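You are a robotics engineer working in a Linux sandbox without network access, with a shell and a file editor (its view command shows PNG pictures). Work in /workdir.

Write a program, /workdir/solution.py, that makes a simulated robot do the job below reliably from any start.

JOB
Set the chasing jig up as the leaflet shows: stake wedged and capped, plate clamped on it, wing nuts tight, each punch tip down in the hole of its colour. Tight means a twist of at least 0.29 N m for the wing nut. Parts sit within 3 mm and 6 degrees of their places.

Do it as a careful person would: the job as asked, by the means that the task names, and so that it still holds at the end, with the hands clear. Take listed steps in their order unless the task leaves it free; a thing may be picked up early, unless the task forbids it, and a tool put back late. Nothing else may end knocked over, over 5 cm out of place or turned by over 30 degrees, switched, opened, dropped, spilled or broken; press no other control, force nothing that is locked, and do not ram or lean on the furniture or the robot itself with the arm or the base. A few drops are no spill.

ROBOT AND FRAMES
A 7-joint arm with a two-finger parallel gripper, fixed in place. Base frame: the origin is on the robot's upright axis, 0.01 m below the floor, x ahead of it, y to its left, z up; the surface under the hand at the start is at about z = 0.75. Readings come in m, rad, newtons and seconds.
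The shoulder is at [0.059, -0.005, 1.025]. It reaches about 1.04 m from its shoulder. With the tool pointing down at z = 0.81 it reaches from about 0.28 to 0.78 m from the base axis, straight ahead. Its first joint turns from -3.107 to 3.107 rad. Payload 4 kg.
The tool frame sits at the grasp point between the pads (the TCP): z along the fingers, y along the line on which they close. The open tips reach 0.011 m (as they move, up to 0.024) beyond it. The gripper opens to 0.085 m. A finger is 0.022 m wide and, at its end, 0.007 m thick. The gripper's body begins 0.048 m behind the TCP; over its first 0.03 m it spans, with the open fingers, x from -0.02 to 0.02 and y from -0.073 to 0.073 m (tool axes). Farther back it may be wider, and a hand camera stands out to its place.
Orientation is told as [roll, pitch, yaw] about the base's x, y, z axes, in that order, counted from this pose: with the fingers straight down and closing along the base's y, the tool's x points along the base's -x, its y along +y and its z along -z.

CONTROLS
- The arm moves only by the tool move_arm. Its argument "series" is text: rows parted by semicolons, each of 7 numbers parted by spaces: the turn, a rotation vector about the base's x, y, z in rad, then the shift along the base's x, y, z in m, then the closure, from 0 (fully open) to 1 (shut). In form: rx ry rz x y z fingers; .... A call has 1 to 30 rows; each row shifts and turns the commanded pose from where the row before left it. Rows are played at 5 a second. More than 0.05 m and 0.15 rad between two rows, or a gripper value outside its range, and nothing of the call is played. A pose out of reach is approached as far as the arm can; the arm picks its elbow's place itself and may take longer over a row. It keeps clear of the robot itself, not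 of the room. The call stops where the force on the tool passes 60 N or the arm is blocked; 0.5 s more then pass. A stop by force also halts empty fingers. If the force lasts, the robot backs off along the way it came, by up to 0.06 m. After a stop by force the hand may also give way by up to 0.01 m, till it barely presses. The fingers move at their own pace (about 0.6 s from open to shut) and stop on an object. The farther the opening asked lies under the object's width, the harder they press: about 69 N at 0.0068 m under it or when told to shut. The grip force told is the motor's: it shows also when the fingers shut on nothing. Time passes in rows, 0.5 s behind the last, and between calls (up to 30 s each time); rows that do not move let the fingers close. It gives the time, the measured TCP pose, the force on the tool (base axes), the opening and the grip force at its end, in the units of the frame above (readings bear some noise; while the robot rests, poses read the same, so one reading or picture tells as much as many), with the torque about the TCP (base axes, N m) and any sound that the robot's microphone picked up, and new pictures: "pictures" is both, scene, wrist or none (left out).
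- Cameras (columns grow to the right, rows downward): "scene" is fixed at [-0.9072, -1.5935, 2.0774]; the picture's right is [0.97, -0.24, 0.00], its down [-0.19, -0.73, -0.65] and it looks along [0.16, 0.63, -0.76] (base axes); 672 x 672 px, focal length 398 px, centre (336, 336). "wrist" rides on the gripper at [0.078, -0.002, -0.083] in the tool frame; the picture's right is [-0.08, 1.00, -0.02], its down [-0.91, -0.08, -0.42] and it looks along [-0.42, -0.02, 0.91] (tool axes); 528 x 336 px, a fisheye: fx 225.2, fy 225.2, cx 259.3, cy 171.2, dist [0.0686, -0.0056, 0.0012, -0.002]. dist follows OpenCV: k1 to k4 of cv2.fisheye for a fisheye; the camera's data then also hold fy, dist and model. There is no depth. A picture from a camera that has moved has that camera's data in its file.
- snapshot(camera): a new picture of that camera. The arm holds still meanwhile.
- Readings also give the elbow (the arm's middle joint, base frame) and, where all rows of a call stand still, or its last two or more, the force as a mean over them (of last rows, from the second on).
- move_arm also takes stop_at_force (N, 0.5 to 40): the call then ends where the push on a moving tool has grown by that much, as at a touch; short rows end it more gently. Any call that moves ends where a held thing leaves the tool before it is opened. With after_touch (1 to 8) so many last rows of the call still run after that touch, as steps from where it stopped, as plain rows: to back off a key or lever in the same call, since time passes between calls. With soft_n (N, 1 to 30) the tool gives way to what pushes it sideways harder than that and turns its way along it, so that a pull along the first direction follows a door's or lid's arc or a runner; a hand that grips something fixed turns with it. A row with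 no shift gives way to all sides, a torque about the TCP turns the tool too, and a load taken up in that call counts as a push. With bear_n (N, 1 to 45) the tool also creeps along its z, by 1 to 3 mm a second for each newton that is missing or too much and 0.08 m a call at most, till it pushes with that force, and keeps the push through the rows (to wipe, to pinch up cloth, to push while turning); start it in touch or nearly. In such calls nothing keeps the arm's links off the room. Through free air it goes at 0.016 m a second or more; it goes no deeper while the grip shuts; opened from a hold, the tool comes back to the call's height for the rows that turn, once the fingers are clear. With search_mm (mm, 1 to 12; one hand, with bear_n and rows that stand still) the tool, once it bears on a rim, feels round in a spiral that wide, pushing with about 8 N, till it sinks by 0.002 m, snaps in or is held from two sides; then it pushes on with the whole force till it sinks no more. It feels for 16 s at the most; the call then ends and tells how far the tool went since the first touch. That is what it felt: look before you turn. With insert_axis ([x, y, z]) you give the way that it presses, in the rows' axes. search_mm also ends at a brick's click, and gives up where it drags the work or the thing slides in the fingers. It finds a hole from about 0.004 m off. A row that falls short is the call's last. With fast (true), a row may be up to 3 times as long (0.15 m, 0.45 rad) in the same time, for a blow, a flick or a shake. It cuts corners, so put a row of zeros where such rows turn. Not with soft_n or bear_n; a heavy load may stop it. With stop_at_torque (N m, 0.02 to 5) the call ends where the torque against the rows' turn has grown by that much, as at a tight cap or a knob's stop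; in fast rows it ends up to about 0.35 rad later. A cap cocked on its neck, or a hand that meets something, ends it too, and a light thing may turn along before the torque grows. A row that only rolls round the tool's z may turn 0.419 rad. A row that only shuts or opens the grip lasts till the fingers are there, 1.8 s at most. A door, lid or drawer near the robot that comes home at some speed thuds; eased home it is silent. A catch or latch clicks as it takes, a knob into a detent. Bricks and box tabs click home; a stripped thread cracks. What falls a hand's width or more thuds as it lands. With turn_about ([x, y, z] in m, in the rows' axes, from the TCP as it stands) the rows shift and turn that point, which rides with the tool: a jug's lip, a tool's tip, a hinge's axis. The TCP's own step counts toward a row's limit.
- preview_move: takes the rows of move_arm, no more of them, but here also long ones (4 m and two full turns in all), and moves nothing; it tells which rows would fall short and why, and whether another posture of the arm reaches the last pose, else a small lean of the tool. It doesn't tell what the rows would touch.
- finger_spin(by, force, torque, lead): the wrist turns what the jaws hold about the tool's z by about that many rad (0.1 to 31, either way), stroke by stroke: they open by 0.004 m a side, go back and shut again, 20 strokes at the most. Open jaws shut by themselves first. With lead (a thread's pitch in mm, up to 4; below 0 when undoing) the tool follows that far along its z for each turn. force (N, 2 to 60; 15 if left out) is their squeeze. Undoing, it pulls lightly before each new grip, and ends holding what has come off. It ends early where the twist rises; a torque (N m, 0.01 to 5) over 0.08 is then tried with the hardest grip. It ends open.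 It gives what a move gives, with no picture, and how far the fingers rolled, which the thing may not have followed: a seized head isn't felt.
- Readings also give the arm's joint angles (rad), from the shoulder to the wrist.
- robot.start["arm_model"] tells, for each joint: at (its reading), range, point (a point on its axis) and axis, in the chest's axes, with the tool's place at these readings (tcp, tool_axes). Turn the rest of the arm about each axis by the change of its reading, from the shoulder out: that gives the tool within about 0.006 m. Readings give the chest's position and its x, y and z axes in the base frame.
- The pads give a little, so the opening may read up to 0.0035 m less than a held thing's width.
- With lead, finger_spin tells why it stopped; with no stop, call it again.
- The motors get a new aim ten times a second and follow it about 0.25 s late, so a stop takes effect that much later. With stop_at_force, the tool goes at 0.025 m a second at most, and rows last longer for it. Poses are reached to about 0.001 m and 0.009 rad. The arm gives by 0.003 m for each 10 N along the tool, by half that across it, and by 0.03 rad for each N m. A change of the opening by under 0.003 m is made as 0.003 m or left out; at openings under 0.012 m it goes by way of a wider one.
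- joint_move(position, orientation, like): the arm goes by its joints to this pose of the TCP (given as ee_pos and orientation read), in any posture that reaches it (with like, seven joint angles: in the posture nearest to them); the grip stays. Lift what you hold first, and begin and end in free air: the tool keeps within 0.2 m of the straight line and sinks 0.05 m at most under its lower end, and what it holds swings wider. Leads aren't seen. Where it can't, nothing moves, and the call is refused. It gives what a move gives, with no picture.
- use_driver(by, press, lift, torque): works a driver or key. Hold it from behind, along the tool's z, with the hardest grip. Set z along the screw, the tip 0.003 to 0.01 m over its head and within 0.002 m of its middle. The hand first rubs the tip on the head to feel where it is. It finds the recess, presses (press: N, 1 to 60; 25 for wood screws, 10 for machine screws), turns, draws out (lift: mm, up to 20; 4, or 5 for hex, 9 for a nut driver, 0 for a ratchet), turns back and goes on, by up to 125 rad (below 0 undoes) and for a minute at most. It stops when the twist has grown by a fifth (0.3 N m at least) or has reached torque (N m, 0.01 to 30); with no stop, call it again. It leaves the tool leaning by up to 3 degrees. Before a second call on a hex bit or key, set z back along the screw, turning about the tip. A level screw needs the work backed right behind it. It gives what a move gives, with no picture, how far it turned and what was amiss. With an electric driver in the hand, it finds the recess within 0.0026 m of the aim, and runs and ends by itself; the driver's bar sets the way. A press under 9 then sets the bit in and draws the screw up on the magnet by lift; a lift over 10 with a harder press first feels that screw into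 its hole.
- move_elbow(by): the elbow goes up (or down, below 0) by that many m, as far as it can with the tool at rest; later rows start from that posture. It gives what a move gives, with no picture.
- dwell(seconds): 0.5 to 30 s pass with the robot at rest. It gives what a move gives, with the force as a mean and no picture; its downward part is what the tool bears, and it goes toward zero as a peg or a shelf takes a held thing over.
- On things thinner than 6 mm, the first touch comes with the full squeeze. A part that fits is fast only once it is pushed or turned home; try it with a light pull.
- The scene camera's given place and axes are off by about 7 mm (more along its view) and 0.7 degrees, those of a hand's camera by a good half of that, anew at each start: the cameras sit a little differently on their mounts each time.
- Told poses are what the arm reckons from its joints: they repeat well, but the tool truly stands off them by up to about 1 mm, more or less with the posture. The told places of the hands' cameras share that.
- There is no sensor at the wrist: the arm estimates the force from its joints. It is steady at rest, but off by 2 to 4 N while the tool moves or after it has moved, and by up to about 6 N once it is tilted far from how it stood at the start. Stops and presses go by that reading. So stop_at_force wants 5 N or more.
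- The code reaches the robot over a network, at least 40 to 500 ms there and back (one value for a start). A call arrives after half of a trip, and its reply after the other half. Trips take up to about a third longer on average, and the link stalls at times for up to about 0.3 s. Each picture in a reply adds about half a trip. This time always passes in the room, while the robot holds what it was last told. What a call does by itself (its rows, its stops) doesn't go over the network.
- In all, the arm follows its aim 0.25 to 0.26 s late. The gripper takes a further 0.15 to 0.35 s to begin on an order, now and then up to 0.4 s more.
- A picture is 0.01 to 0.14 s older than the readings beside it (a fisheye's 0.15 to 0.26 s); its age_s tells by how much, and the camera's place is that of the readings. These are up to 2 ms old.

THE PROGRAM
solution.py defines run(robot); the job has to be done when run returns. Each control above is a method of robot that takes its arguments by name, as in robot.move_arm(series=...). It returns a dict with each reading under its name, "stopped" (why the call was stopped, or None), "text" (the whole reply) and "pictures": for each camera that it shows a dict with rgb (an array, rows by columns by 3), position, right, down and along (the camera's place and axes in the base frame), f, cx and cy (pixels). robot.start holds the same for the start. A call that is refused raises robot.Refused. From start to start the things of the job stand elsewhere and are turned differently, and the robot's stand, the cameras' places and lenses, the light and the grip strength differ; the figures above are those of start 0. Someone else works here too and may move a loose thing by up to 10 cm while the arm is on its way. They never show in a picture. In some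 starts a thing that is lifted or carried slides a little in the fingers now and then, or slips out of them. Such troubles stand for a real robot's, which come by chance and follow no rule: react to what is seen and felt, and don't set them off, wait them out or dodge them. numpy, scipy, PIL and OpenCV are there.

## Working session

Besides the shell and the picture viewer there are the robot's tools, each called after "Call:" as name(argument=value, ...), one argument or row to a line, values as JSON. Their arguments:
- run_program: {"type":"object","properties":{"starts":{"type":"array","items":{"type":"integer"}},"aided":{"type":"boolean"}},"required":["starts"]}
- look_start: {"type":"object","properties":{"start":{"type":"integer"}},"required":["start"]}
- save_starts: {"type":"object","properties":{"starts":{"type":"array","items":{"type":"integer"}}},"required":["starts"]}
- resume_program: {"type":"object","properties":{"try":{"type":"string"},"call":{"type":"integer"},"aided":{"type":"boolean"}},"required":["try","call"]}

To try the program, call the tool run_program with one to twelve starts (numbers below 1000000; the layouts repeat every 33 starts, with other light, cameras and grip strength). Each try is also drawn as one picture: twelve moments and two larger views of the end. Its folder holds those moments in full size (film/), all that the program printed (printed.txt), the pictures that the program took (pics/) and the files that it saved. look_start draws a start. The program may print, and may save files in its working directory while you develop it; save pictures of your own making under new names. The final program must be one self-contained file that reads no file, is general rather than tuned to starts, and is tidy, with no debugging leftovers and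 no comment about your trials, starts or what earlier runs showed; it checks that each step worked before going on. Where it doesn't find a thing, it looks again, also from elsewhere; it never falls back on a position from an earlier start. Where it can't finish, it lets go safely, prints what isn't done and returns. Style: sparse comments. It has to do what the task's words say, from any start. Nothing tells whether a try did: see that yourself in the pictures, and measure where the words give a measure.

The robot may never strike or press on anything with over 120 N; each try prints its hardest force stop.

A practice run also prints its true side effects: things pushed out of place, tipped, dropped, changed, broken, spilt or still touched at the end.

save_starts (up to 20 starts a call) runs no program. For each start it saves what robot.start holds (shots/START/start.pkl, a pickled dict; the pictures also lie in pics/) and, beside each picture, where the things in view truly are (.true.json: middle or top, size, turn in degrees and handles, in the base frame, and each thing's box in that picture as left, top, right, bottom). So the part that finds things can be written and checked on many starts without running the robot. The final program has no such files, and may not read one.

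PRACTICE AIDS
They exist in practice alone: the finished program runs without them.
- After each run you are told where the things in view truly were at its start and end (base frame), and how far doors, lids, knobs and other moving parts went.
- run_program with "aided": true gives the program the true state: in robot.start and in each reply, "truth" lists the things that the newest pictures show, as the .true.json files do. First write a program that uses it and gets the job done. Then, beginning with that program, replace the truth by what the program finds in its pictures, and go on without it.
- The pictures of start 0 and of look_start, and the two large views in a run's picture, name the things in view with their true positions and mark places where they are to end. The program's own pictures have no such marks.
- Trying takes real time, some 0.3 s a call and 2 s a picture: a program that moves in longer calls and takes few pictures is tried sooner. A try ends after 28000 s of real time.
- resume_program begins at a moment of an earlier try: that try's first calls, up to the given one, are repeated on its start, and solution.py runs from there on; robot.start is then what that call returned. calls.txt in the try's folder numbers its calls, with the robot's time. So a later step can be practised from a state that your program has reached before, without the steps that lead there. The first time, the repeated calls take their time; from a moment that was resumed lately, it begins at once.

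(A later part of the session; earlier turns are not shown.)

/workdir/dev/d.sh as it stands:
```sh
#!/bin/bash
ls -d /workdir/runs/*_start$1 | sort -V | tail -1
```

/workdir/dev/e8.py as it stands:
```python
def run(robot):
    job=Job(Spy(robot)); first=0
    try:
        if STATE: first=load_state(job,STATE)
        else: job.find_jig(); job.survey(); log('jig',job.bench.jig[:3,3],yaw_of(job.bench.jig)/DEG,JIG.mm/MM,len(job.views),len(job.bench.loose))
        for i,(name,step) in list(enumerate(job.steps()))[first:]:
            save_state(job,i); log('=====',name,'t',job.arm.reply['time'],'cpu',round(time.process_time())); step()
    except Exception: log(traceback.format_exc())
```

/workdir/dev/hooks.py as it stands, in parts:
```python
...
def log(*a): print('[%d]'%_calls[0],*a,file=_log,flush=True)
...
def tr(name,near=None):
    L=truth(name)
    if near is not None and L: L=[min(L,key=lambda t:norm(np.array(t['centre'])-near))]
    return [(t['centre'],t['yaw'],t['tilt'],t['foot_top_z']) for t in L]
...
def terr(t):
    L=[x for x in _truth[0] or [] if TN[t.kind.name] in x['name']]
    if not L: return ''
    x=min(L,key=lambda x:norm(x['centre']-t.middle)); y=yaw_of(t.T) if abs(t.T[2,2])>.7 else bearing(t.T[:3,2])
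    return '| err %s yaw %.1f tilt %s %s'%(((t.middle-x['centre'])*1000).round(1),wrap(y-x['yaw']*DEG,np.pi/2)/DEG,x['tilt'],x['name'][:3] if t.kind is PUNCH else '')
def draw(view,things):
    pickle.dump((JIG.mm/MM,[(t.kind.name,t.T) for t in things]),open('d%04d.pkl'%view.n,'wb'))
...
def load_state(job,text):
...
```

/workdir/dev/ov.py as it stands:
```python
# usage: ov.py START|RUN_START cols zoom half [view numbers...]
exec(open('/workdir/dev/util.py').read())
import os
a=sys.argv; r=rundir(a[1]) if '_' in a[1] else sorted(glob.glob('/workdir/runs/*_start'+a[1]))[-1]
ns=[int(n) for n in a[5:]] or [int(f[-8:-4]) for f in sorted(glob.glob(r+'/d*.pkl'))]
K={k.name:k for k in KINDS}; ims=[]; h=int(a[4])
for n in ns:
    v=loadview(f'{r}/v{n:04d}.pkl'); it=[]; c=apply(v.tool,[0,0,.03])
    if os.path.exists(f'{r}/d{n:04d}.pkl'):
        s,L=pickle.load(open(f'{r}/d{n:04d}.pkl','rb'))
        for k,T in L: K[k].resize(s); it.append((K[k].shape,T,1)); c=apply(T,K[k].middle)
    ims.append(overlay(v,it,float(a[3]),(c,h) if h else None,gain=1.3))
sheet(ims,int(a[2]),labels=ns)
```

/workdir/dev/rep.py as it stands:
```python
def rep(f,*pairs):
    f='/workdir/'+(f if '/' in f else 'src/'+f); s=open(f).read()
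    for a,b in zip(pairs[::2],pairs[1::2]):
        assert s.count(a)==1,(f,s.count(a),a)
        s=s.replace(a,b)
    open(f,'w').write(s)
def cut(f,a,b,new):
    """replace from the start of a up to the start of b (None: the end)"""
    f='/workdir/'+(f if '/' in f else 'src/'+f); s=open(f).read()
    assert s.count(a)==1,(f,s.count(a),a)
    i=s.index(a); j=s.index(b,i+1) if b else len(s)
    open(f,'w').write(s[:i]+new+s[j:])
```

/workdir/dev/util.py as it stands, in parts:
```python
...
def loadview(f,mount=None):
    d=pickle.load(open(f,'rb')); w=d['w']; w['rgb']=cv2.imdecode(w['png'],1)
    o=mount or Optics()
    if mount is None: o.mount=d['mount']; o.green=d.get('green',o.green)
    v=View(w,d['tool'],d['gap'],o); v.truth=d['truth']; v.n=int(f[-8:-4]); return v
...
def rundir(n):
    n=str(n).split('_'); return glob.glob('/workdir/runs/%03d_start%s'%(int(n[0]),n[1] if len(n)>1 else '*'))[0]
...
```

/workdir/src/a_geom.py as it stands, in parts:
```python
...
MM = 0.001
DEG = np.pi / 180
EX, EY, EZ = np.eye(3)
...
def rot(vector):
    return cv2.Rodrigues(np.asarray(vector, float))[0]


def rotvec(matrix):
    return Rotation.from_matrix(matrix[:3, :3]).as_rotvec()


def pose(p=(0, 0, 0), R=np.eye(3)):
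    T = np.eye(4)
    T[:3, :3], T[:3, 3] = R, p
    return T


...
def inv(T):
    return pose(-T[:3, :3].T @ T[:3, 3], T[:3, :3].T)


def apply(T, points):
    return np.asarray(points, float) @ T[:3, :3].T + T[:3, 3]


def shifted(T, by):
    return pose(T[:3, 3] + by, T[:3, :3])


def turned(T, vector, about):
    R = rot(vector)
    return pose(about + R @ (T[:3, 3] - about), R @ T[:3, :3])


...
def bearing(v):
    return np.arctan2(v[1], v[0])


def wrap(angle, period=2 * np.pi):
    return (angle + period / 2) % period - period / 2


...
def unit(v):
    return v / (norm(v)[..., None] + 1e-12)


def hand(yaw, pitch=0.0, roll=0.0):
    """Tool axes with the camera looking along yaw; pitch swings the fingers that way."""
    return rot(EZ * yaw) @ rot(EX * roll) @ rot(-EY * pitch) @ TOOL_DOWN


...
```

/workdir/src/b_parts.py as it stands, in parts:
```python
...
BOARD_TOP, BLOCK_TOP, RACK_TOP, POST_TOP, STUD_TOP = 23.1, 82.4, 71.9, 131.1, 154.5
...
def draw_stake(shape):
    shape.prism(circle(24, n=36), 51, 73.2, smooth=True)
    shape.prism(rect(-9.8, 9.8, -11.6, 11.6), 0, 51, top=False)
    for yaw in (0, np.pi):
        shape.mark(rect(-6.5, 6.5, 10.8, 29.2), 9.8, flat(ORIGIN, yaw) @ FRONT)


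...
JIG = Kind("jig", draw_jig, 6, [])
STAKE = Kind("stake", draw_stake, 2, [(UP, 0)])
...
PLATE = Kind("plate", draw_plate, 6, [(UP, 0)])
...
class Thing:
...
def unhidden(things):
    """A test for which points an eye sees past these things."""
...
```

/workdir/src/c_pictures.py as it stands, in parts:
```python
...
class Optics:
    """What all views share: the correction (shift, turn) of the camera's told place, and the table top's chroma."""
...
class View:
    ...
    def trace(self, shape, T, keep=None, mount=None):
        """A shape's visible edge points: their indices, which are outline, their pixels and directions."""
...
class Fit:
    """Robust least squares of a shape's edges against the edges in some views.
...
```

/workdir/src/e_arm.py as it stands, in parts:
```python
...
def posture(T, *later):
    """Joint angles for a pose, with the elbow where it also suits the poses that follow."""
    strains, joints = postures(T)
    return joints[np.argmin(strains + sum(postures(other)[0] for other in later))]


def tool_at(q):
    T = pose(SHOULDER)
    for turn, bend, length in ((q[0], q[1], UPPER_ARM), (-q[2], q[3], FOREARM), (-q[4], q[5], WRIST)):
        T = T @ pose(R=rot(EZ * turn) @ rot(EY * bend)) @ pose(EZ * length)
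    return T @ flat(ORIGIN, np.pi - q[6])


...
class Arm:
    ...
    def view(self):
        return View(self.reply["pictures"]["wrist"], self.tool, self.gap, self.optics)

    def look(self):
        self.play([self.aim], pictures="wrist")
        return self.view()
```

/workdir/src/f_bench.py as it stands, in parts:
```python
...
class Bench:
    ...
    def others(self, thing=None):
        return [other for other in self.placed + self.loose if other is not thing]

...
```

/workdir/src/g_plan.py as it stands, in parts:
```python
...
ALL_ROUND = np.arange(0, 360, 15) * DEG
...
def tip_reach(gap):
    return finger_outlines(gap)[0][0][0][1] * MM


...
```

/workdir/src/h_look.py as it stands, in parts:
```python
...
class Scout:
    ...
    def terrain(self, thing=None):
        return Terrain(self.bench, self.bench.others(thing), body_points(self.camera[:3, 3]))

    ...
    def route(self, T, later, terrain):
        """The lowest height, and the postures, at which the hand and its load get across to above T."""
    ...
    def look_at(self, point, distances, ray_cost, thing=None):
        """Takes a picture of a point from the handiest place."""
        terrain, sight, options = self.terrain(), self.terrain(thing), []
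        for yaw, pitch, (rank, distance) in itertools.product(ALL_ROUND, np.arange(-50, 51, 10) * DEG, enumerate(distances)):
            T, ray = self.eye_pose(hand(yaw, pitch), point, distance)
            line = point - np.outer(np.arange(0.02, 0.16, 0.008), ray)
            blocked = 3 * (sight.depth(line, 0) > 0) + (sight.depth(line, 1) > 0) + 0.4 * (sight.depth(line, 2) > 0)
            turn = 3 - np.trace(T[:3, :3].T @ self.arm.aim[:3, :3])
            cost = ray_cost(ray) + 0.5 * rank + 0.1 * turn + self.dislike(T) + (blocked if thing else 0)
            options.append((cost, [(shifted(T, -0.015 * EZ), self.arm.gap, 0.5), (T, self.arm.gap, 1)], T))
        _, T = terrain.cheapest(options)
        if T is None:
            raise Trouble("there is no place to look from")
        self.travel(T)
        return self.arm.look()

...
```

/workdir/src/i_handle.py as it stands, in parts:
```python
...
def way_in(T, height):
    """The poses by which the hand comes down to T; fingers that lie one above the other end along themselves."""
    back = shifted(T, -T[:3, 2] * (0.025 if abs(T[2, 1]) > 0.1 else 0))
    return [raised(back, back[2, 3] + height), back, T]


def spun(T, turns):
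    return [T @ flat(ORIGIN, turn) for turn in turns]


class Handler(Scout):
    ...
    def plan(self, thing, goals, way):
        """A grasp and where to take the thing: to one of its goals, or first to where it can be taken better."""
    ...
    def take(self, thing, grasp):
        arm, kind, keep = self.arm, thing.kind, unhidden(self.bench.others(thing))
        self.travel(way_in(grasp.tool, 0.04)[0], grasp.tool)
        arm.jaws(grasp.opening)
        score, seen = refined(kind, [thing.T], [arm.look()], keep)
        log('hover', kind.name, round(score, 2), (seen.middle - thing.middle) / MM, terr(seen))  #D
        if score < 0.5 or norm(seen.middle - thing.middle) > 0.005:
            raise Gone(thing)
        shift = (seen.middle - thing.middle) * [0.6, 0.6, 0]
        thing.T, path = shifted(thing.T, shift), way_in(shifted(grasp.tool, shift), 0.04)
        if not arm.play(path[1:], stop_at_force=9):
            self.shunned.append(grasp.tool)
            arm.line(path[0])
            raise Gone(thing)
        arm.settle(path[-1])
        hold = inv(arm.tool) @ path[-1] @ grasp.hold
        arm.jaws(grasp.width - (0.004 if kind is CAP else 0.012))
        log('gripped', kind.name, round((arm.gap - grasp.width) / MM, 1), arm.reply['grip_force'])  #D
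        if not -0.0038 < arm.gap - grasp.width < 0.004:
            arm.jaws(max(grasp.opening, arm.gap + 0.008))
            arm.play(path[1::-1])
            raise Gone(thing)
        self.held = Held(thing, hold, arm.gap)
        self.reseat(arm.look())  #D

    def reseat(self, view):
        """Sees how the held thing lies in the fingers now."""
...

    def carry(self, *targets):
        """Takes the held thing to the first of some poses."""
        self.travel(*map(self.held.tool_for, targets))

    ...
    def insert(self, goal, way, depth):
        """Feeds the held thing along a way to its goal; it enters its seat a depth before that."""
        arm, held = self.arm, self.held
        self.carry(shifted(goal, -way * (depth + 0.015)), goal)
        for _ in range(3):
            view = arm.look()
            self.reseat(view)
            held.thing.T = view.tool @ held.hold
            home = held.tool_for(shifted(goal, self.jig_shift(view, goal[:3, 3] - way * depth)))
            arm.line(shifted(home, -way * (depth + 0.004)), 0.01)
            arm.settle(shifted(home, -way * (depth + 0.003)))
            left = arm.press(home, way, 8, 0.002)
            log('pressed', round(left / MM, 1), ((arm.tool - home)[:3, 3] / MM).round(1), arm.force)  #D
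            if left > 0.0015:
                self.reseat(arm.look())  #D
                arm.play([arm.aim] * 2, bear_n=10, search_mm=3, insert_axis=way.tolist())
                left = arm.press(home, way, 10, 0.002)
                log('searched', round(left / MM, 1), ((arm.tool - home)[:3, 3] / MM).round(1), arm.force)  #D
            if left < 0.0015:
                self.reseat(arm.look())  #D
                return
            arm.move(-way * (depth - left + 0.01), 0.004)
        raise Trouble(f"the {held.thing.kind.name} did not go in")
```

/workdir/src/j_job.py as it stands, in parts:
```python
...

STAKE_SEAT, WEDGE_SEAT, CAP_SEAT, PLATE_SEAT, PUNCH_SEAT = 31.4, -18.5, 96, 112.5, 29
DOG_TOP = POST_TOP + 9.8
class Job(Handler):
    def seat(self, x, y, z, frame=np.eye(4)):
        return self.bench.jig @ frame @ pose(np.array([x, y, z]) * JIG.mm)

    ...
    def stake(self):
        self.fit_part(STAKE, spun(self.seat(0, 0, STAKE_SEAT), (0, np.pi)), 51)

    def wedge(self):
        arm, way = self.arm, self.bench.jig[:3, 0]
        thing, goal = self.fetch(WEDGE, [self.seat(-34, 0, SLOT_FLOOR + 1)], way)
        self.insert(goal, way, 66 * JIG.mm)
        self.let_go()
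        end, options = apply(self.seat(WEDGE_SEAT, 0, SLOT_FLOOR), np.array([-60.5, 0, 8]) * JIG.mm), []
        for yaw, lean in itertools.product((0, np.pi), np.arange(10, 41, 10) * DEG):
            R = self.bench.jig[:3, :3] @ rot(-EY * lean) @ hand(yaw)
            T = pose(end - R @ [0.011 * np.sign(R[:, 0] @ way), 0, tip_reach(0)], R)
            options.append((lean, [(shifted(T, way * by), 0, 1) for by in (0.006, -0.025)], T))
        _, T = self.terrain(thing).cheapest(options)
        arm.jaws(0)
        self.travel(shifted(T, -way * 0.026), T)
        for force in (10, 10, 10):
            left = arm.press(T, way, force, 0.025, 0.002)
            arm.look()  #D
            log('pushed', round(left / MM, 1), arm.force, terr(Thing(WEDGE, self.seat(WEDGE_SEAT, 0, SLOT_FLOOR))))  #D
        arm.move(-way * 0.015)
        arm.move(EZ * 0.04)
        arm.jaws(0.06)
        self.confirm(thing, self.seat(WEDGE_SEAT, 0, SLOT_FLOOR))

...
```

View /workdir/pics/m.png

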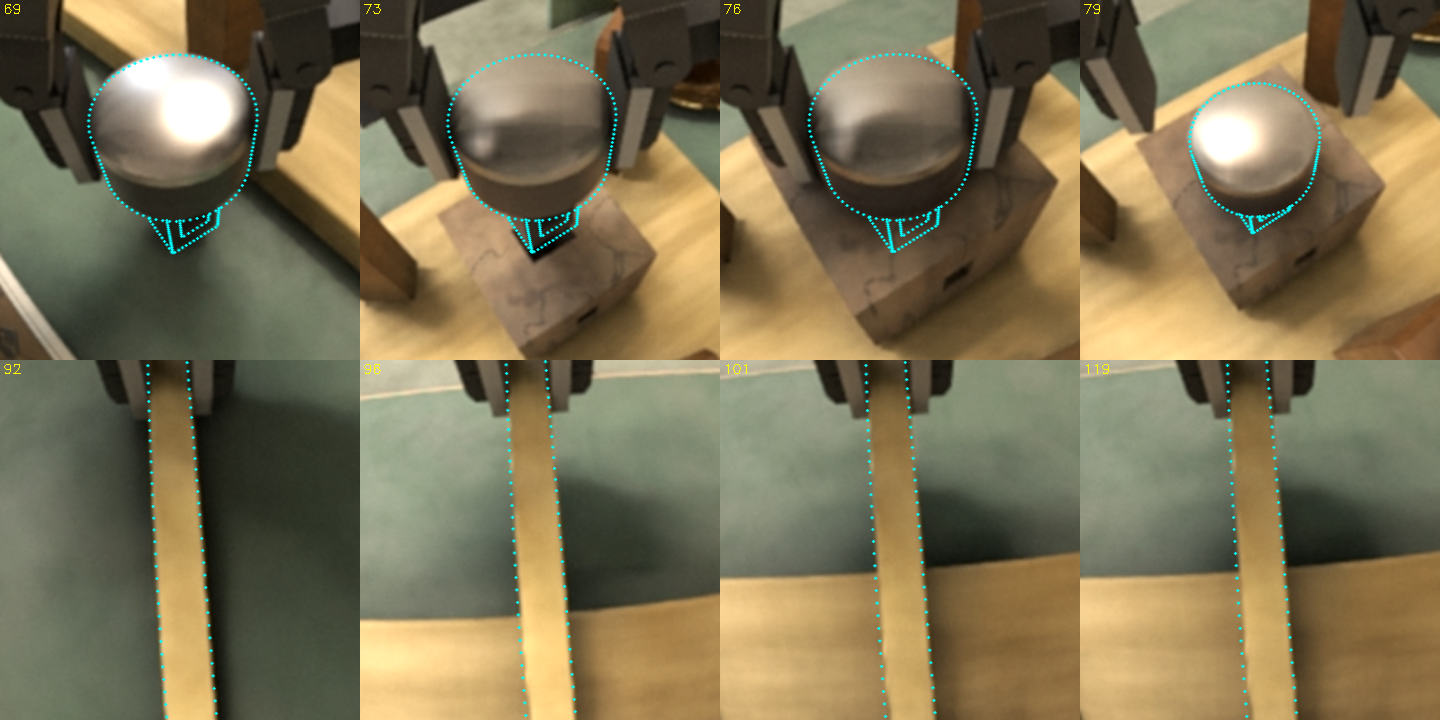

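```bash
cd /workdir && cat > /tmp/p.py <<'E'
exec(open('/workdir/dev/rep.py').read())
cut('i_handle.py','        self.reseat(arm.look())  #D\n\n    def reseat','    def carry','''        if kind is not PLATE:
            self.held.hold = self.seen_hold(arm.look(), hold, (0.7, 0.4, 0.05, 0.1, 0.1, 1.5), (4, 3, 2))[1]
            log('ref', ((self.held.hold - hold)[:3, 3] / MM).round(1), terr(Thing(kind, arm.tool @ self.held.hold)))  #D

    def seen_hold(self, view, guess, spread, reaches):
        """Quality and result of fitting the held thing; the spread is in mm and degrees across, along the grip and up."""
        def place(x):
            return shifted(turned(view.tool @ guess, axes @ x[3:], pads), axes @ x[:3])

        pads = apply(view.tool, EZ * (tip_reach(view.gap) - 0.005))
        axes = view.tool[:3, :3] if abs(view.tool[2, 1]) > 0.7 else rot(EZ * (bearing(view.tool[:3, 1]) - np.pi / 2))
        fit = Fit(self.held.thing.kind.shape, [view], place, np.zeros(6), np.multiply(spread, [MM] * 3 + [DEG] * 3), reaches,
                  unhidden(self.bench.others(self.held.thing)))
        return fit.quality, inv(view.tool) @ fit.T

    def reseat(self, view):
        """Sees whether the held thing has slid in the fingers, and where to."""
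        held, shape = self.held, self.held.thing.kind.shape
        spread = (4, 1, 4, 6, 6, 1) if held.thing.kind is PLATE else (2, 0.3, 6, 0.5, 8, 2 if held.thing.kind is STAKE else 0.5)
        still = self.seen_hold(view, held.hold, (0.15,) * 6, (3, 2))[0]
        quality, hold = max((self.seen_hold(view, shifted(held.hold, -view.tool[2, :3] * sag), spread, (9, 6, 4, 3, 2))
                             for sag in (0, 0.004, 0.009)), key=lambda pair: pair[0])
        log('reseat', held.thing.kind.name, round(still, 2), round(quality, 2), (view.tool[:3, :3] @ apply(hold - held.hold, held.thing.kind.middle) / MM).round(1), (rotvec(hold @ inv(held.hold)) / DEG).round(1), terr(Thing(held.thing.kind, view.tool @ held.hold)), 'gap', round((view.gap - held.width) / MM, 1))  #D
        if quality > still + 0.1:
            held.hold = hold
            log('   SLID', terr(Thing(held.thing.kind, view.tool @ held.hold)))  #D
        held.thing.T = view.tool @ held.hold
        draw(view, [held.thing])  #D

''')
rep('i_handle.py','''            held.thing.T = view.tool @ held.hold
            home''','''            home''','''                self.reseat(arm.look())  #D
                arm.play''','''                arm.play''','''                self.reseat(arm.look())  #D
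                return''','''                return''')
rep('j_job.py','31.4, -18.5','32, -18.5','self.insert(goal, way, 66 * JIG.mm)','self.insert(goal, unit(way - 0.035 * EZ), 66 * JIG.mm)','(0, np.pi)), 51)','(0, np.pi)), BLOCK_TOP - STAKE_SEAT)')
rep('b_parts.py','51, 73.2','50.4, 73.2','0, 51, top','0, 50.4, top')
rep('h_look.py','''            turn = 3 - np.trace(T[:3, :3].T @ self.arm.aim[:3, :3])
''','''            turn = abs(wrap(yaw - bearing(point) - np.pi) - self.arm.joints[6])
''','0.1 * turn','0.15 * turn')
E
python3 /tmp/p.py; dev/exp.sh dev/e8.py
```

```text
(no output)
```

Call:
run_program(
  starts=[1,3,4,5],
  aided=true,
)

```text
start 1: the program ran to its end; ended at 324 s after 147 calls; force stops 0; side effects: none; picture: runs/021_start1/film.png
truly, at the start (base frame, m): round steel stake middle [0.479, 0.55, 0.78], turned -40.0 degrees; pale wedge middle [0.284, 0.725, 0.753], turned 74.0 degrees; fish scale plate middle [0.181, 0.516, 0.752], turned 113.0 degrees; clamp dog middle [0.521, -0.011, 0.748], turned -169.0 degrees; clamp dog middle [0.628, -0.033, 0.748], turned 28.0 degrees; clamp dog middle [0.6, 0.12, 0.748], turned -87.0 degrees; red banded punch middle [0.72, 0.108, 0.796], turned -13.0 degrees; yellow banded punch middle [0.675, 0.178, 0.796], turned -138.0 degrees; green banded punch middle [0.697, 0.143, 0.796], turned -20.0 degrees; blue banded punch middle [0.652, 0.214, 0.796], turned 7.0 degrees; wing nut middle [0.862, 0.11, 0.75], turned -87.0 degrees; wing nut middle [0.553, 0.065, 0.75], turned 147.0 degrees
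truly, at the end (base frame, m): round steel stake middle [0.403, 0.344, 0.811], turned -50.0 degrees; pale wedge middle [0.389, 0.333, 0.797], turned -50.0 degrees; leather cap middle [0.404, 0.344, 0.845], turned 168.0 degrees; fish scale plate middle [0.181, 0.516, 0.752], turned 113.0 degrees; clamp dog middle [0.521, -0.011, 0.748], turned -169.0 degrees; clamp dog middle [0.628, -0.033, 0.748], turned 28.0 degrees; clamp dog middle [0.6, 0.12, 0.748], turned -87.0 degrees; red banded punch middle [0.72, 0.108, 0.796], turned -13.0 degrees; yellow banded punch middle [0.675, 0.178, 0.796], turned -138.0 degrees; blue banded punch middle [0.652, 0.214, 0.796], turned 7.0 degrees; wing nut middle [0.553, 0.065, 0.75], turned 147.0 degrees; stake keeper middle [0.375, 0.581, 0.762], turned -79.0 degrees

start 3: the program ran to its end; ended at 310 s after 132 calls; force stops 0; side effects: none; picture: runs/021_start3/film.png
truly, at the start (base frame, m): round steel stake middle [0.29, 0.79, 0.773], turned -105.0 degrees; pale wedge middle [-0.003, 0.619, 0.744], turned -30.0 degrees; leather cap middle [-0.045, 0.682, 0.743], turned -77.0 degrees; fish scale plate middle [0.093, 0.487, 0.743], turned 122.0 degrees; clamp dog middle [0.556, 0.093, 0.739], turned -113.0 degrees; clamp dog middle [0.632, 0.329, 0.739], turned -33.0 degrees; clamp dog middle [0.54, -0.017, 0.739], turned 21.0 degrees; red banded punch middle [0.623, 0.184, 0.79], turned -175.0 degrees; yellow banded punch middle [0.558, 0.248, 0.79], turned 27.0 degrees; green banded punch middle [0.525, 0.279, 0.79], turned -68.0 degrees; blue banded punch middle [0.59, 0.216, 0.79], turned 40.0 degrees; wing nut middle [0.333, 0.107, 0.742], turned 140.0 degrees; wing nut middle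 [0.694, 0.229, 0.742], turned -6.0 degrees
truly, at the end (base frame, m): round steel stake middle [0.301, 0.376, 0.808], turned 136.0 degrees; pale wedge middle [0.287, 0.362, 0.792], turned -44.0 degrees; leather cap middle [0.301, 0.375, 0.844], turned -31.0 degrees; fish scale plate middle [0.093, 0.487, 0.743], turned 122.0 degrees; clamp dog middle [0.556, 0.093, 0.739], turned -113.0 degrees; clamp dog middle [0.632, 0.329, 0.739], turned -33.0 degrees; clamp dog middle [0.54, -0.017, 0.739], turned 21.0 degrees; yellow banded punch middle [0.558, 0.248, 0.79], turned 27.0 degrees; green banded punch middle [0.525, 0.279, 0.79], turned -68.0 degrees; wing nut middle [0.333, 0.107, 0.742], turned 140.0 degrees; wing nut middle [0.694, 0.229, 0.742], turned -6.0 degrees; wing nut middle [0.645, -0.005, 0.742], turned -118.0 degrees; stake keeper middle [0.268, 0.603, 0.754], turned -47.0 degrees

start 4: the program ran to its end; ended at 385 s after 194 calls; force stops 0; side effects: none; picture: runs/021_start4/film.png
truly, at the start (base frame, m): round steel stake middle [0.642, 0.143, 0.778], turned 40.0 degrees; pale wedge middle [0.564, 0.533, 0.751], turned 111.0 degrees; leather cap middle [0.713, 0.476, 0.75], turned 64.0 degrees; fish scale plate middle [0.392, 0.344, 0.75], turned -87.0 degrees; clamp dog middle [0.391, -0.248, 0.746], turned -92.0 degrees; clamp dog middle [0.444, -0.419, 0.746], turned 107.0 degrees; clamp dog middle [0.429, -0.324, 0.746], turned -168.0 degrees; red banded punch middle [0.486, -0.24, 0.794], turned 153.0 degrees; yellow banded punch middle [0.485, -0.197, 0.794], turned -121.0 degrees; green banded punch middle [0.484, -0.111, 0.794], turned -101.0 degrees; blue banded punch middle [0.485, -0.154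, 0.794], turned -74.0 degrees; wing nut middle [0.351, -0.173, 0.749], turned -106.0 degrees; wing nut middle [0.579, -0.089, 0.749], turned 122.0 degrees; wing nut middle [0.579, -0.271, 0.749], turned -178.0 degrees; punch stand middle [0.485, -0.175, 0.766], turned -89.0 degrees
truly, at the end (base frame, m): pale wedge middle [0.443, 0.121, 0.795], turned -87.0 degrees; fish scale plate middle [0.461, 0.125, 0.863], turned 50.0 degrees; clamp dog middle [0.555, 0.127, 0.877], turned 3.0 degrees; clamp dog middle [0.371, -0.369, 0.746], turned 101.0 degrees; clamp dog middle [0.41, 0.2, 0.877], turned 123.0 degrees; wing nut middle [0.351, -0.173, 0.749], turned -106.0 degrees; wing nut middle [0.579, -0.271, 0.749], turned -178.0 degrees; punch stand middle [0.485, -0.175, 0.766], turned -89.0 degrees; chasing beater middle [0.823, -0.241, 0.762], turned -31.0 degrees

start 5: the program ran to its end; ended at 197 s after 84 calls; force stops 0; side effects: none; picture: runs/021_start5/film.png
truly, at the start (base frame, m): round steel stake middle [0.671, 0.032, 0.787], turned -174.0 degrees; pale wedge middle [0.545, 0.389, 0.758], turned 12.0 degrees; leather cap middle [0.474, 0.321, 0.757], turned 59.0 degrees; fish scale plate middle [0.685, 0.311, 0.757], turned 123.0 degrees; clamp dog middle [0.352, -0.507, 0.752], turned -13.0 degrees; clamp dog middle [0.239, -0.485, 0.752], turned -17.0 degrees; clamp dog middle [0.554, -0.373, 0.752], turned 75.0 degrees; red banded punch middle [0.423, -0.325, 0.803], turned 160.0 degrees; yellow banded punch middle [0.416, -0.37, 0.803], turned -105.0 degrees; green banded punch middle [0.409, -0.414, 0.803], turned 89.0 degrees; blue banded punch middle [0.431, -0.281, 0.803], turned 100.0 degrees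; wing nut middle [0.179, -0.401, 0.756], turned 170.0 degrees; wing nut middle [0.35, -0.246, 0.756], turned -91.0 degrees; wing nut middle [0.312, -0.317, 0.756], turned 52.0 degrees; stake keeper middle [0.569, 0.13, 0.768], turned -78.0 degrees; leaflet middle [0.795, -0.135, 0.89], turned -105.0 degrees
truly, at the end (base frame, m): round steel stake middle [0.447, -0.041, 0.82], turned 75.0 degrees; pale wedge middle [0.413, -0.032, 0.804], turned -105.0 degrees; leather cap middle [0.474, 0.321, 0.757], turned 59.0 degrees; fish scale plate middle [0.685, 0.311, 0.757], turned 123.0 degrees; clamp dog middle [0.352, -0.507, 0.752], turned -13.0 degrees; clamp dog middle [0.239, -0.485, 0.752], turned -17.0 degrees; clamp dog middle [0.554, -0.373, 0.752], turned 75.0 degrees; red banded punch middle [0.423, -0.325, 0.803], turned 160.0 degrees; yellow banded punch middle [0.416, -0.37, 0.803], turned -105.0 degrees; green banded punch middle [0.409, -0.414, 0.803], turned 89.0 degrees; blue banded punch middle [0.431, -0.281, 0.803], turned 100.0 degrees; wing nut middle [0.312, -0.317, 0.756], turned 52.0 degrees; stake keeper middle [0.569, 0.13, 0.768], turned -78.0 degrees; punch stand middle [0.42, -0.348, 0.774], turned -99.0 degrees; leaflet middle [0.795, -0.135, 0.89], turned -105.0 degrees
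```

```bash
cd /workdir; for s in 1 3 4 5; do echo "#### $s"; grep -vE "inspect|slant|hover|plan |  detour|gripped| ref |jig shift|^  |Traceback" $(dev/d.sh $s)/log.txt | head -42; done
```

```text
#### 1
[33] jig [0.4029 0.343  0.7426] 40.39604295657068 0.9861032998767392 8 16
[33] ===== stake t 79.7 cpu 19
[57] reseat stake 0.83 0.84 [ 0.6  0.2 -0.9] [-0.   0.4  0.4] | err [ 0.2 -0.3 -0.5] yaw 0.1 tilt 0  gap 0.0
[60] pressed 0.9 [-0.   0.2  0.9] [-2.   1.1 -1.3]
[63] confirm stake 0.76 [ 0.5  0.7 -0. ] | err [-0.1 -1.  -0.8] yaw 0.4 tilt 0 
[63] ===== wedge t 152.9 cpu 20
[79] reseat wedge 0.92 0.96 [-0.  -0.1 -1.4] [-0.1  1.4 -0.1] | err [ 0.  -1.7  2.7] yaw -0.9 tilt 1  gap 0.0
[81] set down 3.0
[100] reseat wedge 0.87 0.92 [-0.8 -0.9 -3.8] [-0.2 -0.6  0.1] | err [-0.3 -0.8  2.5] yaw 0.4 tilt 0  gap 0.0
[103] pressed -2.0 [0.8 2.3 1.4] [-1.5 -1.9  4. ]
[111] pushed -0.6 [-3.8 -1.4 -0.2] | err [ 0.  -1.9 -0.6] yaw 0.4 tilt 2 
[113] pushed -0.7 [-2.7 -0.8  0.4] | err [ 0.  -1.9 -1.6] yaw 0.4 tilt 3 
[115] pushed -0.7 [-3.2 -1.7  0.6] | err [ 0.  -1.9 -1.6] yaw -0.6 tilt 3 
[119] confirm wedge 0.84 [-1.   0.6 -0. ] | err [ 0.  -1.9 -1.6] yaw 0.4 tilt 3 
[119] ===== cap t 271.4 cpu 22
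[135] reseat cap 0.81 0.87 [ 0.8 -0.4 -0.9] [-0.1 -1.5 -0. ] | err [-0.2 -0.1 -0.2] yaw -22.7 tilt 0  gap 0.0
[138] pressed -0.2 [ 0.3  0.5 -0.2] [-1.8 -0.1  4.5]
[141] confirm cap 0.82 [ 0.3  1.2 -0. ] | err [-1.1 -1.   0.3] yaw -22.6 tilt 0 
[141] ===== plate t 314.9 cpu 23
<run_path>.Trouble: the way was not free

#### 3
[34] jig [0.3009 0.3757 0.7335] 45.71641713609698 1.0660046703337618 8 16
[34] ===== stake t 77.5 cpu 18
[58] reseat stake 0.43 0.9 [-1.   1.8 -3.8] [-0.1 -2.8  0.1] | err [-1.1  0.5 -0.1] yaw -0.1 tilt 0  gap 0.0
[58]    SLID | err [-2.1  2.3 -4. ] yaw -0.2 tilt 0 
[62] pressed 49.2 [-0.   0.  49.2] [-0.9 -2.  -1.4]
[64] searched -2.2 [-0.9  1.7 -2.2] [ 0.3 -3.1 -5.3]
[67] confirm stake 0.79 [-0.7  0.3 -0. ] | err [-0.1 -0.3 -1.4] yaw -0.3 tilt 0 
[67] ===== wedge t 180.3 cpu 19
[84] reseat wedge 0.92 0.91 [0.1 0.1 0.1] [-0.   0.5 -0. ] | err [0.  0.4 0.2] yaw -0.3 tilt 0  gap 0.0
[87] pressed -2.0 [ 0.8  2.  -0.5] [ 1.  -2.4  1.7]
[95] pushed -0.5 [-1.6 -3.4  0.4] | err [ 0.2 -0.4 -1.3] yaw -0.3 tilt 2 
[97] pushed -0.6 [-0.5 -1.8  0.2] | err [ 0.2 -0.4 -1.3] yaw -0.3 tilt 2 
[99] pushed -0.6 [-1.8 -3.   0.7] | err [ 0.2 -0.4 -1.3] yaw -0.3 tilt 2 
[103] confirm wedge 0.75 [-0.3 -0.3  0. ] | err [ 0.2 -0.4 -1.3] yaw -0.3 tilt 2 
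[103] ===== cap t 255.5 cpu 20
[120] reseat cap 0.46 0.89 [ 0.4 -0.4  0. ] [-0.  -1.3  0. ] | err [-0.2 -0.3 -1. ] yaw -12.9 tilt 0  gap 0.0
[120]    SLID | err [ 0.2 -0.7 -0.9] yaw -12.9 tilt 0 
[123] pressed -0.9 [-0.3 -0.4 -0.9] [-0.4 -0.6  1.2]
[126] confirm cap 0.76 [-1.2  0.6 -0. ] | err [-0.1  0.7  0.5] yaw -13.3 tilt 0 
[126] ===== plate t 298.7 cpu 21
<run_path>.Trouble: the way was not free

#### 4
[32] jig [0.461  0.1221 0.7413] 2.7853981523900933 0.998945282150992 8 16
[32] ===== stake t 70.0 cpu 19
[53] reseat stake 0.93 0.93 [-0.3 -0.2 -0.4] [ 0.  -0.1  0. ] | err [-0.8  0.5 -0.1] yaw 0.1 tilt 1  gap 0.0
[56] pressed 0.1 [0.1 0.5 0.1] [-0.6 -0.3 -0.3]
[59] confirm stake 0.61 [ 0.6  1.1 -0. ] | err [-1.  -0.9 -0.1] yaw -0.2 tilt 0 
[59] ===== wedge t 134.4 cpu 20
[78] reseat wedge 0.62 0.93 [ 0.2 -0.5  0.5] [-0.1 -0.4  0.2] | err [-0.9  0.3  0.5] yaw -0.3 tilt 1  gap 0.0
[78]    SLID | err [-0.7 -0.2  1.1] yaw -0.6 tilt 1 
[81] pressed -3.0 [ 3.1 -0.5  0.7] [0.  3.6 0.1]
[89] pushed -0.0 [-2.1 -0.3  0.6] | err [-0.5  0.2 -0.1] yaw -0.2 tilt 1 
[91] pushed -0.2 [-1.6  1.   1.2] | err [-0.5  0.2 -0.1] yaw -0.2 tilt 2 
[93] pushed -0.3 [-1.2  1.4  1. ] | err [-0.5  0.2 -1.1] yaw -0.2 tilt 2 
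[97] confirm wedge 0.81 [-1.2 -1.6 -0. ] | err [-0.5  0.2 -0.1] yaw -0.2 tilt 2 
[97] ===== cap t 201.4 cpu 21
[114] reseat cap 0.89 0.96 [ 0.3  0.  -0.9] [ 0.1 -1.6  0.1] | err [-1.1  0.1 -0.4] yaw 24.5 tilt 0  gap 0.0
[117] pressed -0.8 [ 0.2 -0.  -0.8] [1.9 1.4 4.3]
[120] confirm cap 0.87 [ 0.4  0.1 -0. ] | err [-1.   0.1  0.4] yaw 24.8 tilt 0 
[120] ===== plate t 239.7 cpu 22
[137] reseat plate 0.44 0.57 [-3.  -0.3 -2. ] [-1.1 -1.4 -0.2] | err [ 0.7 -2.2  6.5] yaw -2.2 tilt 5  gap -2.7
[137]    SLID | err [-2.4 -2.5  4.5] yaw -0.9 tilt 5 
[138] plate down 0.6 [-0.1  1.4  4.4]
[139] reseat plate 0.69 0.74 [ 2.4 -0.3  0.7] [-0.1  0.3  0.3] | err [-2.3 -2.8 -0.2] yaw -0.9 tilt 1  gap -2.7
[146] confirm plate 1.0 [0.3 2.8 0. ] | err [-0.  -2.9 -0.1] yaw -2.2 tilt 0 
[146] ===== dog 1 t 295.7 cpu 23
[158] reseat dog 0.84 0.82 [ 0.2 -0.1  0.6] [-0.   0.2 -0.1] | err [0.5 0.2 0.6] yaw 0.1 tilt 0  gap 0.0
[161] pressed 0.7 [0.1 0.3 0.7] [ 0.  -0.4  7.3]
[164] confirm dog 0.77 [ 0.  -0.1  0. ] | err [-0.3 -0.3  0.2] yaw -0.2 tilt 0 
[164] ===== dog 2 t 331.3 cpu 23
[180] reseat dog 0.77 0.8 [ 0.7 -1.   2. ] [-0.   2.1 -0.1] | err [-0.9 -0.4  0.4] yaw -0.2 tilt 0  gap 0.0
[183] pressed 0.3 [-0.4 -1.1  0.3] [ 1.  -0.8  6.3]
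[186] confirm dog 0.96 [-0.3 -0.8  0. ] | err [0.2 1.  0.2] yaw -0.2 tilt 0 
[186] ===== dog 3 t 370.7 cpu 24
<run_path>.Gone: the dog is not where it was

#### 5
[32] jig [ 0.4472 -0.0417  0.7465] -14.465485316827465 1.0522600493335172 8 16
[32] ===== stake t 72.9 cpu 18
[55] reseat stake 0.86 0.87 [ 0.3 -0.   0.5] [-0.2  0.  -0.1] | err [-0.5 -0.5 -1.4] yaw 0.3 tilt 0  gap 0.0
[58] pressed 0.1 [-0.6  0.   0.1] [-0.7 -0.4 -1. ]
[61] confirm stake 0.73 [-0.7 -0.2 -0. ] | err [ 0.2 -0.7 -1.3] yaw 0.5 tilt 0 
[61] ===== wedge t 137.1 cpu 19
[78] reseat wedge 0.8 0.92 [ 1.  -0.2  0.5] [ 0.  -0.1 -0. ] | err [ 0.2 -0.6 -0.8] yaw -0.6 tilt 0  gap -0.5
[78]    SLID | err [ 1.2 -0.7 -0.2] yaw -0.6 tilt 0 
[81] pressed -2.9 [ 3.  -0.1  0.2] [-1.7 -0.3  2.5]
TypeError: 'NoneType' object is not subscriptable
```

View /workdir/runs/021_start4/film.png

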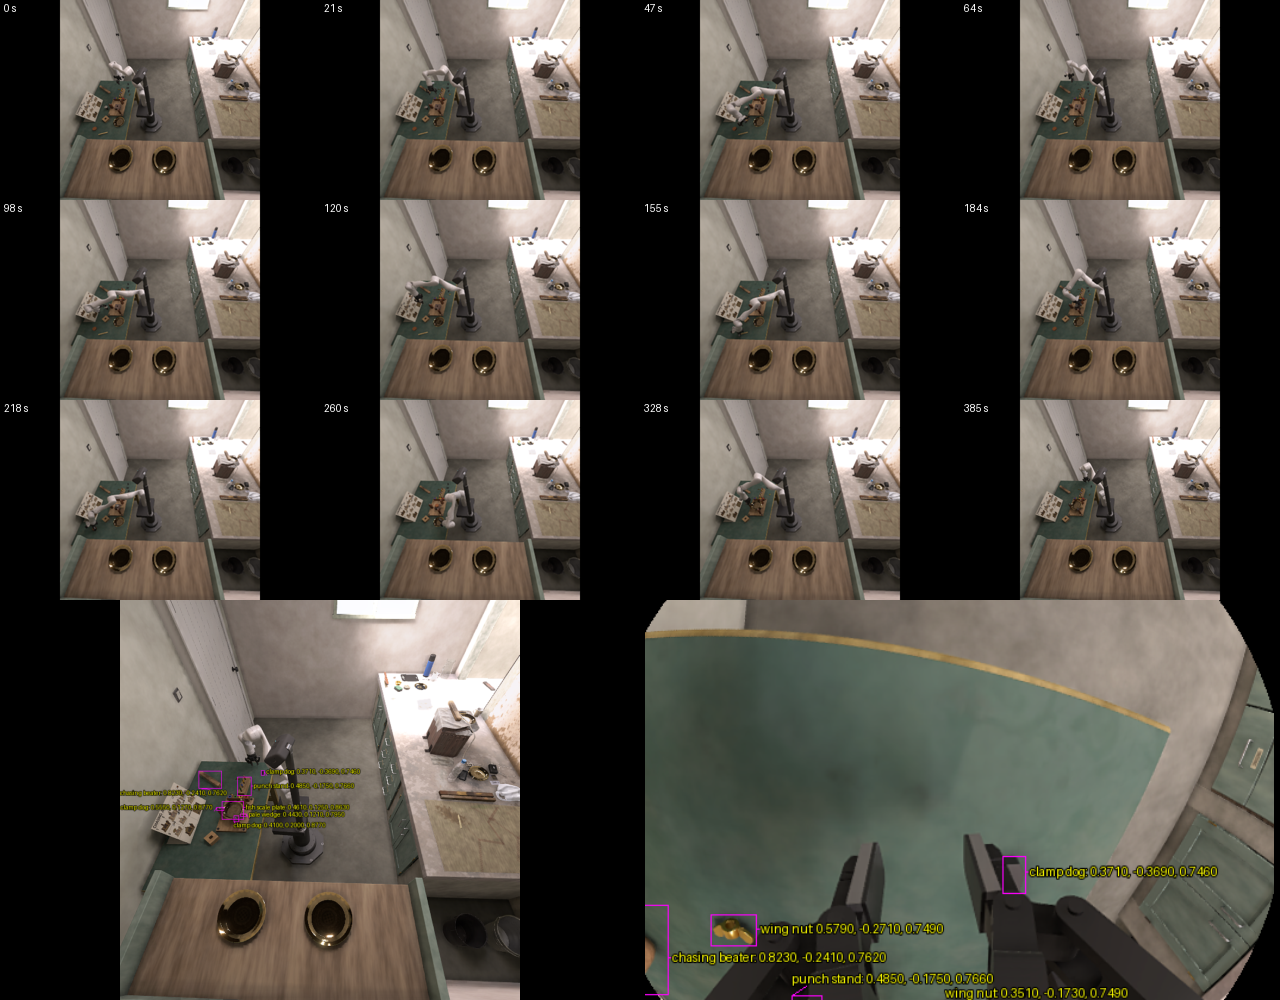

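```bash
cd /workdir && cat > dev/tr.sh <<'E'
#!/bin/bash
# tr.sh START sed-range
sed -n "$2" $(/workdir/dev/d.sh $1)/trace.txt | sed -E 's/orientation=[^]]*\] //; s/mean force=[^]]*\] //; s/the force on the tool changed.*got//; s/([0-9]\.[0-9]{4})[0-9]+/\1/g; s/finger_gap/gap/; s/ft_force/F/; s/joint angles/q/; s/grip_force/g/' | cut -c1-${3:-300}
E
chmod +x dev/tr.sh; for s in 1 3; do tail -16 $(dev/d.sh $s)/log.txt | grep -vE "~~|File"; dev/tr.sh $s '$p' 600; done; tail -22 $(dev/d.sh 4)/log.txt | head -5
```

```text
    save_state(job,i); log('=====',name,'t',job.arm.reply['time'],'cpu',round(time.process_time())); step()
    thing, goal = self.fetch(PLATE, spun(self.seat(0, 0, PLATE_SEAT), ALL_ROUND))
    self.take(thing, grasp)
    self.travel(way_in(grasp.tool, 0.04)[0], grasp.tool)
    raise Trouble("the way was not free")
<run_path>.Trouble: the way was not free

147 joint_move REFUSED it found no way there; nothing moved
    save_state(job,i); log('=====',name,'t',job.arm.reply['time'],'cpu',round(time.process_time())); step()
    thing, goal = self.fetch(PLATE, spun(self.seat(0, 0, PLATE_SEAT), ALL_ROUND))
    self.take(thing, grasp)
    self.travel(way_in(grasp.tool, 0.04)[0], grasp.tool)
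    raise Trouble("the way was not free")
<run_path>.Trouble: the way was not free

132 joint_move REFUSED it found no way there; nothing moved
[186] confirm dog 0.96 [-0.3 -0.8  0. ] | err [0.2 1.  0.2] yaw -0.2 tilt 0 
[186] ===== dog 3 t 370.7 cpu 24
[191] inspect dog 1.11 | err [-0.5  0.   0.2] yaw 0.2 tilt 0 
[191] plan dog 0.2
[194] hover dog 0.0 [ 1.8296 -0.5113 -0.0002] | err [ 74.3 -50.5   0.2] yaw 8.1 tilt 0 
```

```bash
cd /workdir && cat > dev/st.py <<'E'
exec(open('/workdir/dev/util.py').read())
import os,types
os.chdir('/tmp'); exec(open('/workdir/dev/hooks.py').read()); os.chdir('/workdir')
def log(*a): print(*a)
def job_at(start,i):
    r=rundir(start) if '_' in str(start) else sorted(glob.glob(f'/workdir/runs/*_start{start}'))[-1]
    j=Job.__new__(Job); j.arm=types.SimpleNamespace(optics=Optics(),gap=.06,joints=np.zeros(7)); j.held=None
    load_state(j,open(glob.glob(r+'/state_%02d_*'%i)[0]).read()); j.arm.aim=pose([.45,0,1.05],hand(np.pi)); j.dir=r; return j
E
dev/tr.sh 1 '145,146p' 500; dev/tr.sh 3 '130,131p' 500;  python3 - <<'E'
exec(open('/workdir/dev/st.py').read())
for s,n in ((1,146),(3,131)):
    j=job_at(s,3); th=[t for t in j.bench.loose if t.kind is PLATE][0]
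    v=loadview(sorted(glob.glob(j.dir+'/v*.pkl'))[-1]); j.arm.aim=v.tool
    g,T,f=j.plan(th,spun(j.seat(0,0,PLATE_SEAT),ALL_ROUND),-EZ); H=way_in(g.tool,.04)[0]
    h,stops=j.route(H,[g.tool],j.terrain()); print(h,stops,H[:3,3],H[:3,2],posture(v.tool))
    print([tool_at(q)[:3,3].round(2).tolist() for q in np.linspace(posture(v.tool),stops[-1],5)])
E
```

```text
145 move_arm {'pictures': 'wrist', 'n': 1, 'd': [0.0, 0.0, 0.0], 'g': 66.9} -> ee_pos=[0.2282, 0.4926, 0.8946] F=[-0.7, 0.6, 0.8] torque=[-0.09, -0.11, 0.0] gap=0.0672 g=0.1 q=[1.093, 0.651, -0.07, 1.457, -0.155, 1.059, 1.81] joints allow=[5.585, -2.094]
146 joint_move {'position': [0.1665, 0.4427, 0.8278], 'orientation': [-0.3911, -0.1343, 0.7382], 'like': [1.5514, 0.7408, -0.0350, 1.6244, 0.4415, 1.0394, 1.9967]} -> ee_pos=[0.1665, 0.4423, 0.8271] F=[-0.7, 1.4, -0.4] torque=[-0.13, -0.12, -0.09] gap=0.0672 g=0.1 q=[1.524, 0.744, -0.073, 1.623, 0.466, 1.047, 1.977]
130 move_arm {'pictures': 'wrist', 'n': 1, 'd': [0.0, 0.0, 0.0], 'g': 71.1} -> ee_pos=[0.1445, 0.4619, 0.8836] F=[-0.8, -0.6, 1.7] torque=[-0.01, -0.09, 0.05] gap=0.0712 g=0.1 q=[1.267, 0.555, -0.002, 1.684, -0.225, 0.923, 1.749] joints allow=[4.712, -2.443]
131 joint_move {'position': [0.0757, 0.4146, 0.8216], 'orientation': [-0.3761, -0.0843, 0.7763], 'like': [1.7381, 0.7152, -0.0010, 1.6962, 0.3273, 1.0248, 1.9503]} -> ee_pos=[0.0757, 0.4146, 0.8213] F=[0.1, -2.7, 0.8] torque=[0.42, 0.09, 0.28] gap=0.0712 g=0.2 q=[1.695, 0.719, -0.065, 1.691, 0.37, 1.04, 1.913]
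plan plate 3.06
0.8288105119657032 [array([2.0104, 0.8313, 0.    , 1.7897, 1.037 , 1.0209, 2.1848])] [0.082  0.4869 0.8288] [ 0.7137  0.207  -0.6691] [ 1.1358  0.6497  0.      1.4588 -0.2048  1.0647  1.8473]
[[0.23, 0.49, 0.89], [0.19, 0.45, 0.85], [0.17, 0.44, 0.83], [0.14, 0.45, 0.83], [0.08, 0.49, 0.83]]
plan plate 2.9
0.8208326505250807 [array([2.2089, 0.8763, 0.    , 1.7058, 0.8795, 1.1276, 2.1534])] [-0.0109  0.4572  0.8208] [ 0.7142  0.2053 -0.6691] [ 1.2723  0.5546 -0.      1.6837 -0.2251  0.9226  1.7473]
[[0.14, 0.46, 0.88], [0.1, 0.43, 0.84], [0.08, 0.42, 0.82], [0.05, 0.43, 0.82], [-0.01, 0.46, 0.82]]
```

```bash
cd /workdir && python3 dev/ov.py 4 2 1.3 0 137 139 146 180
```

```text
(no output)
```

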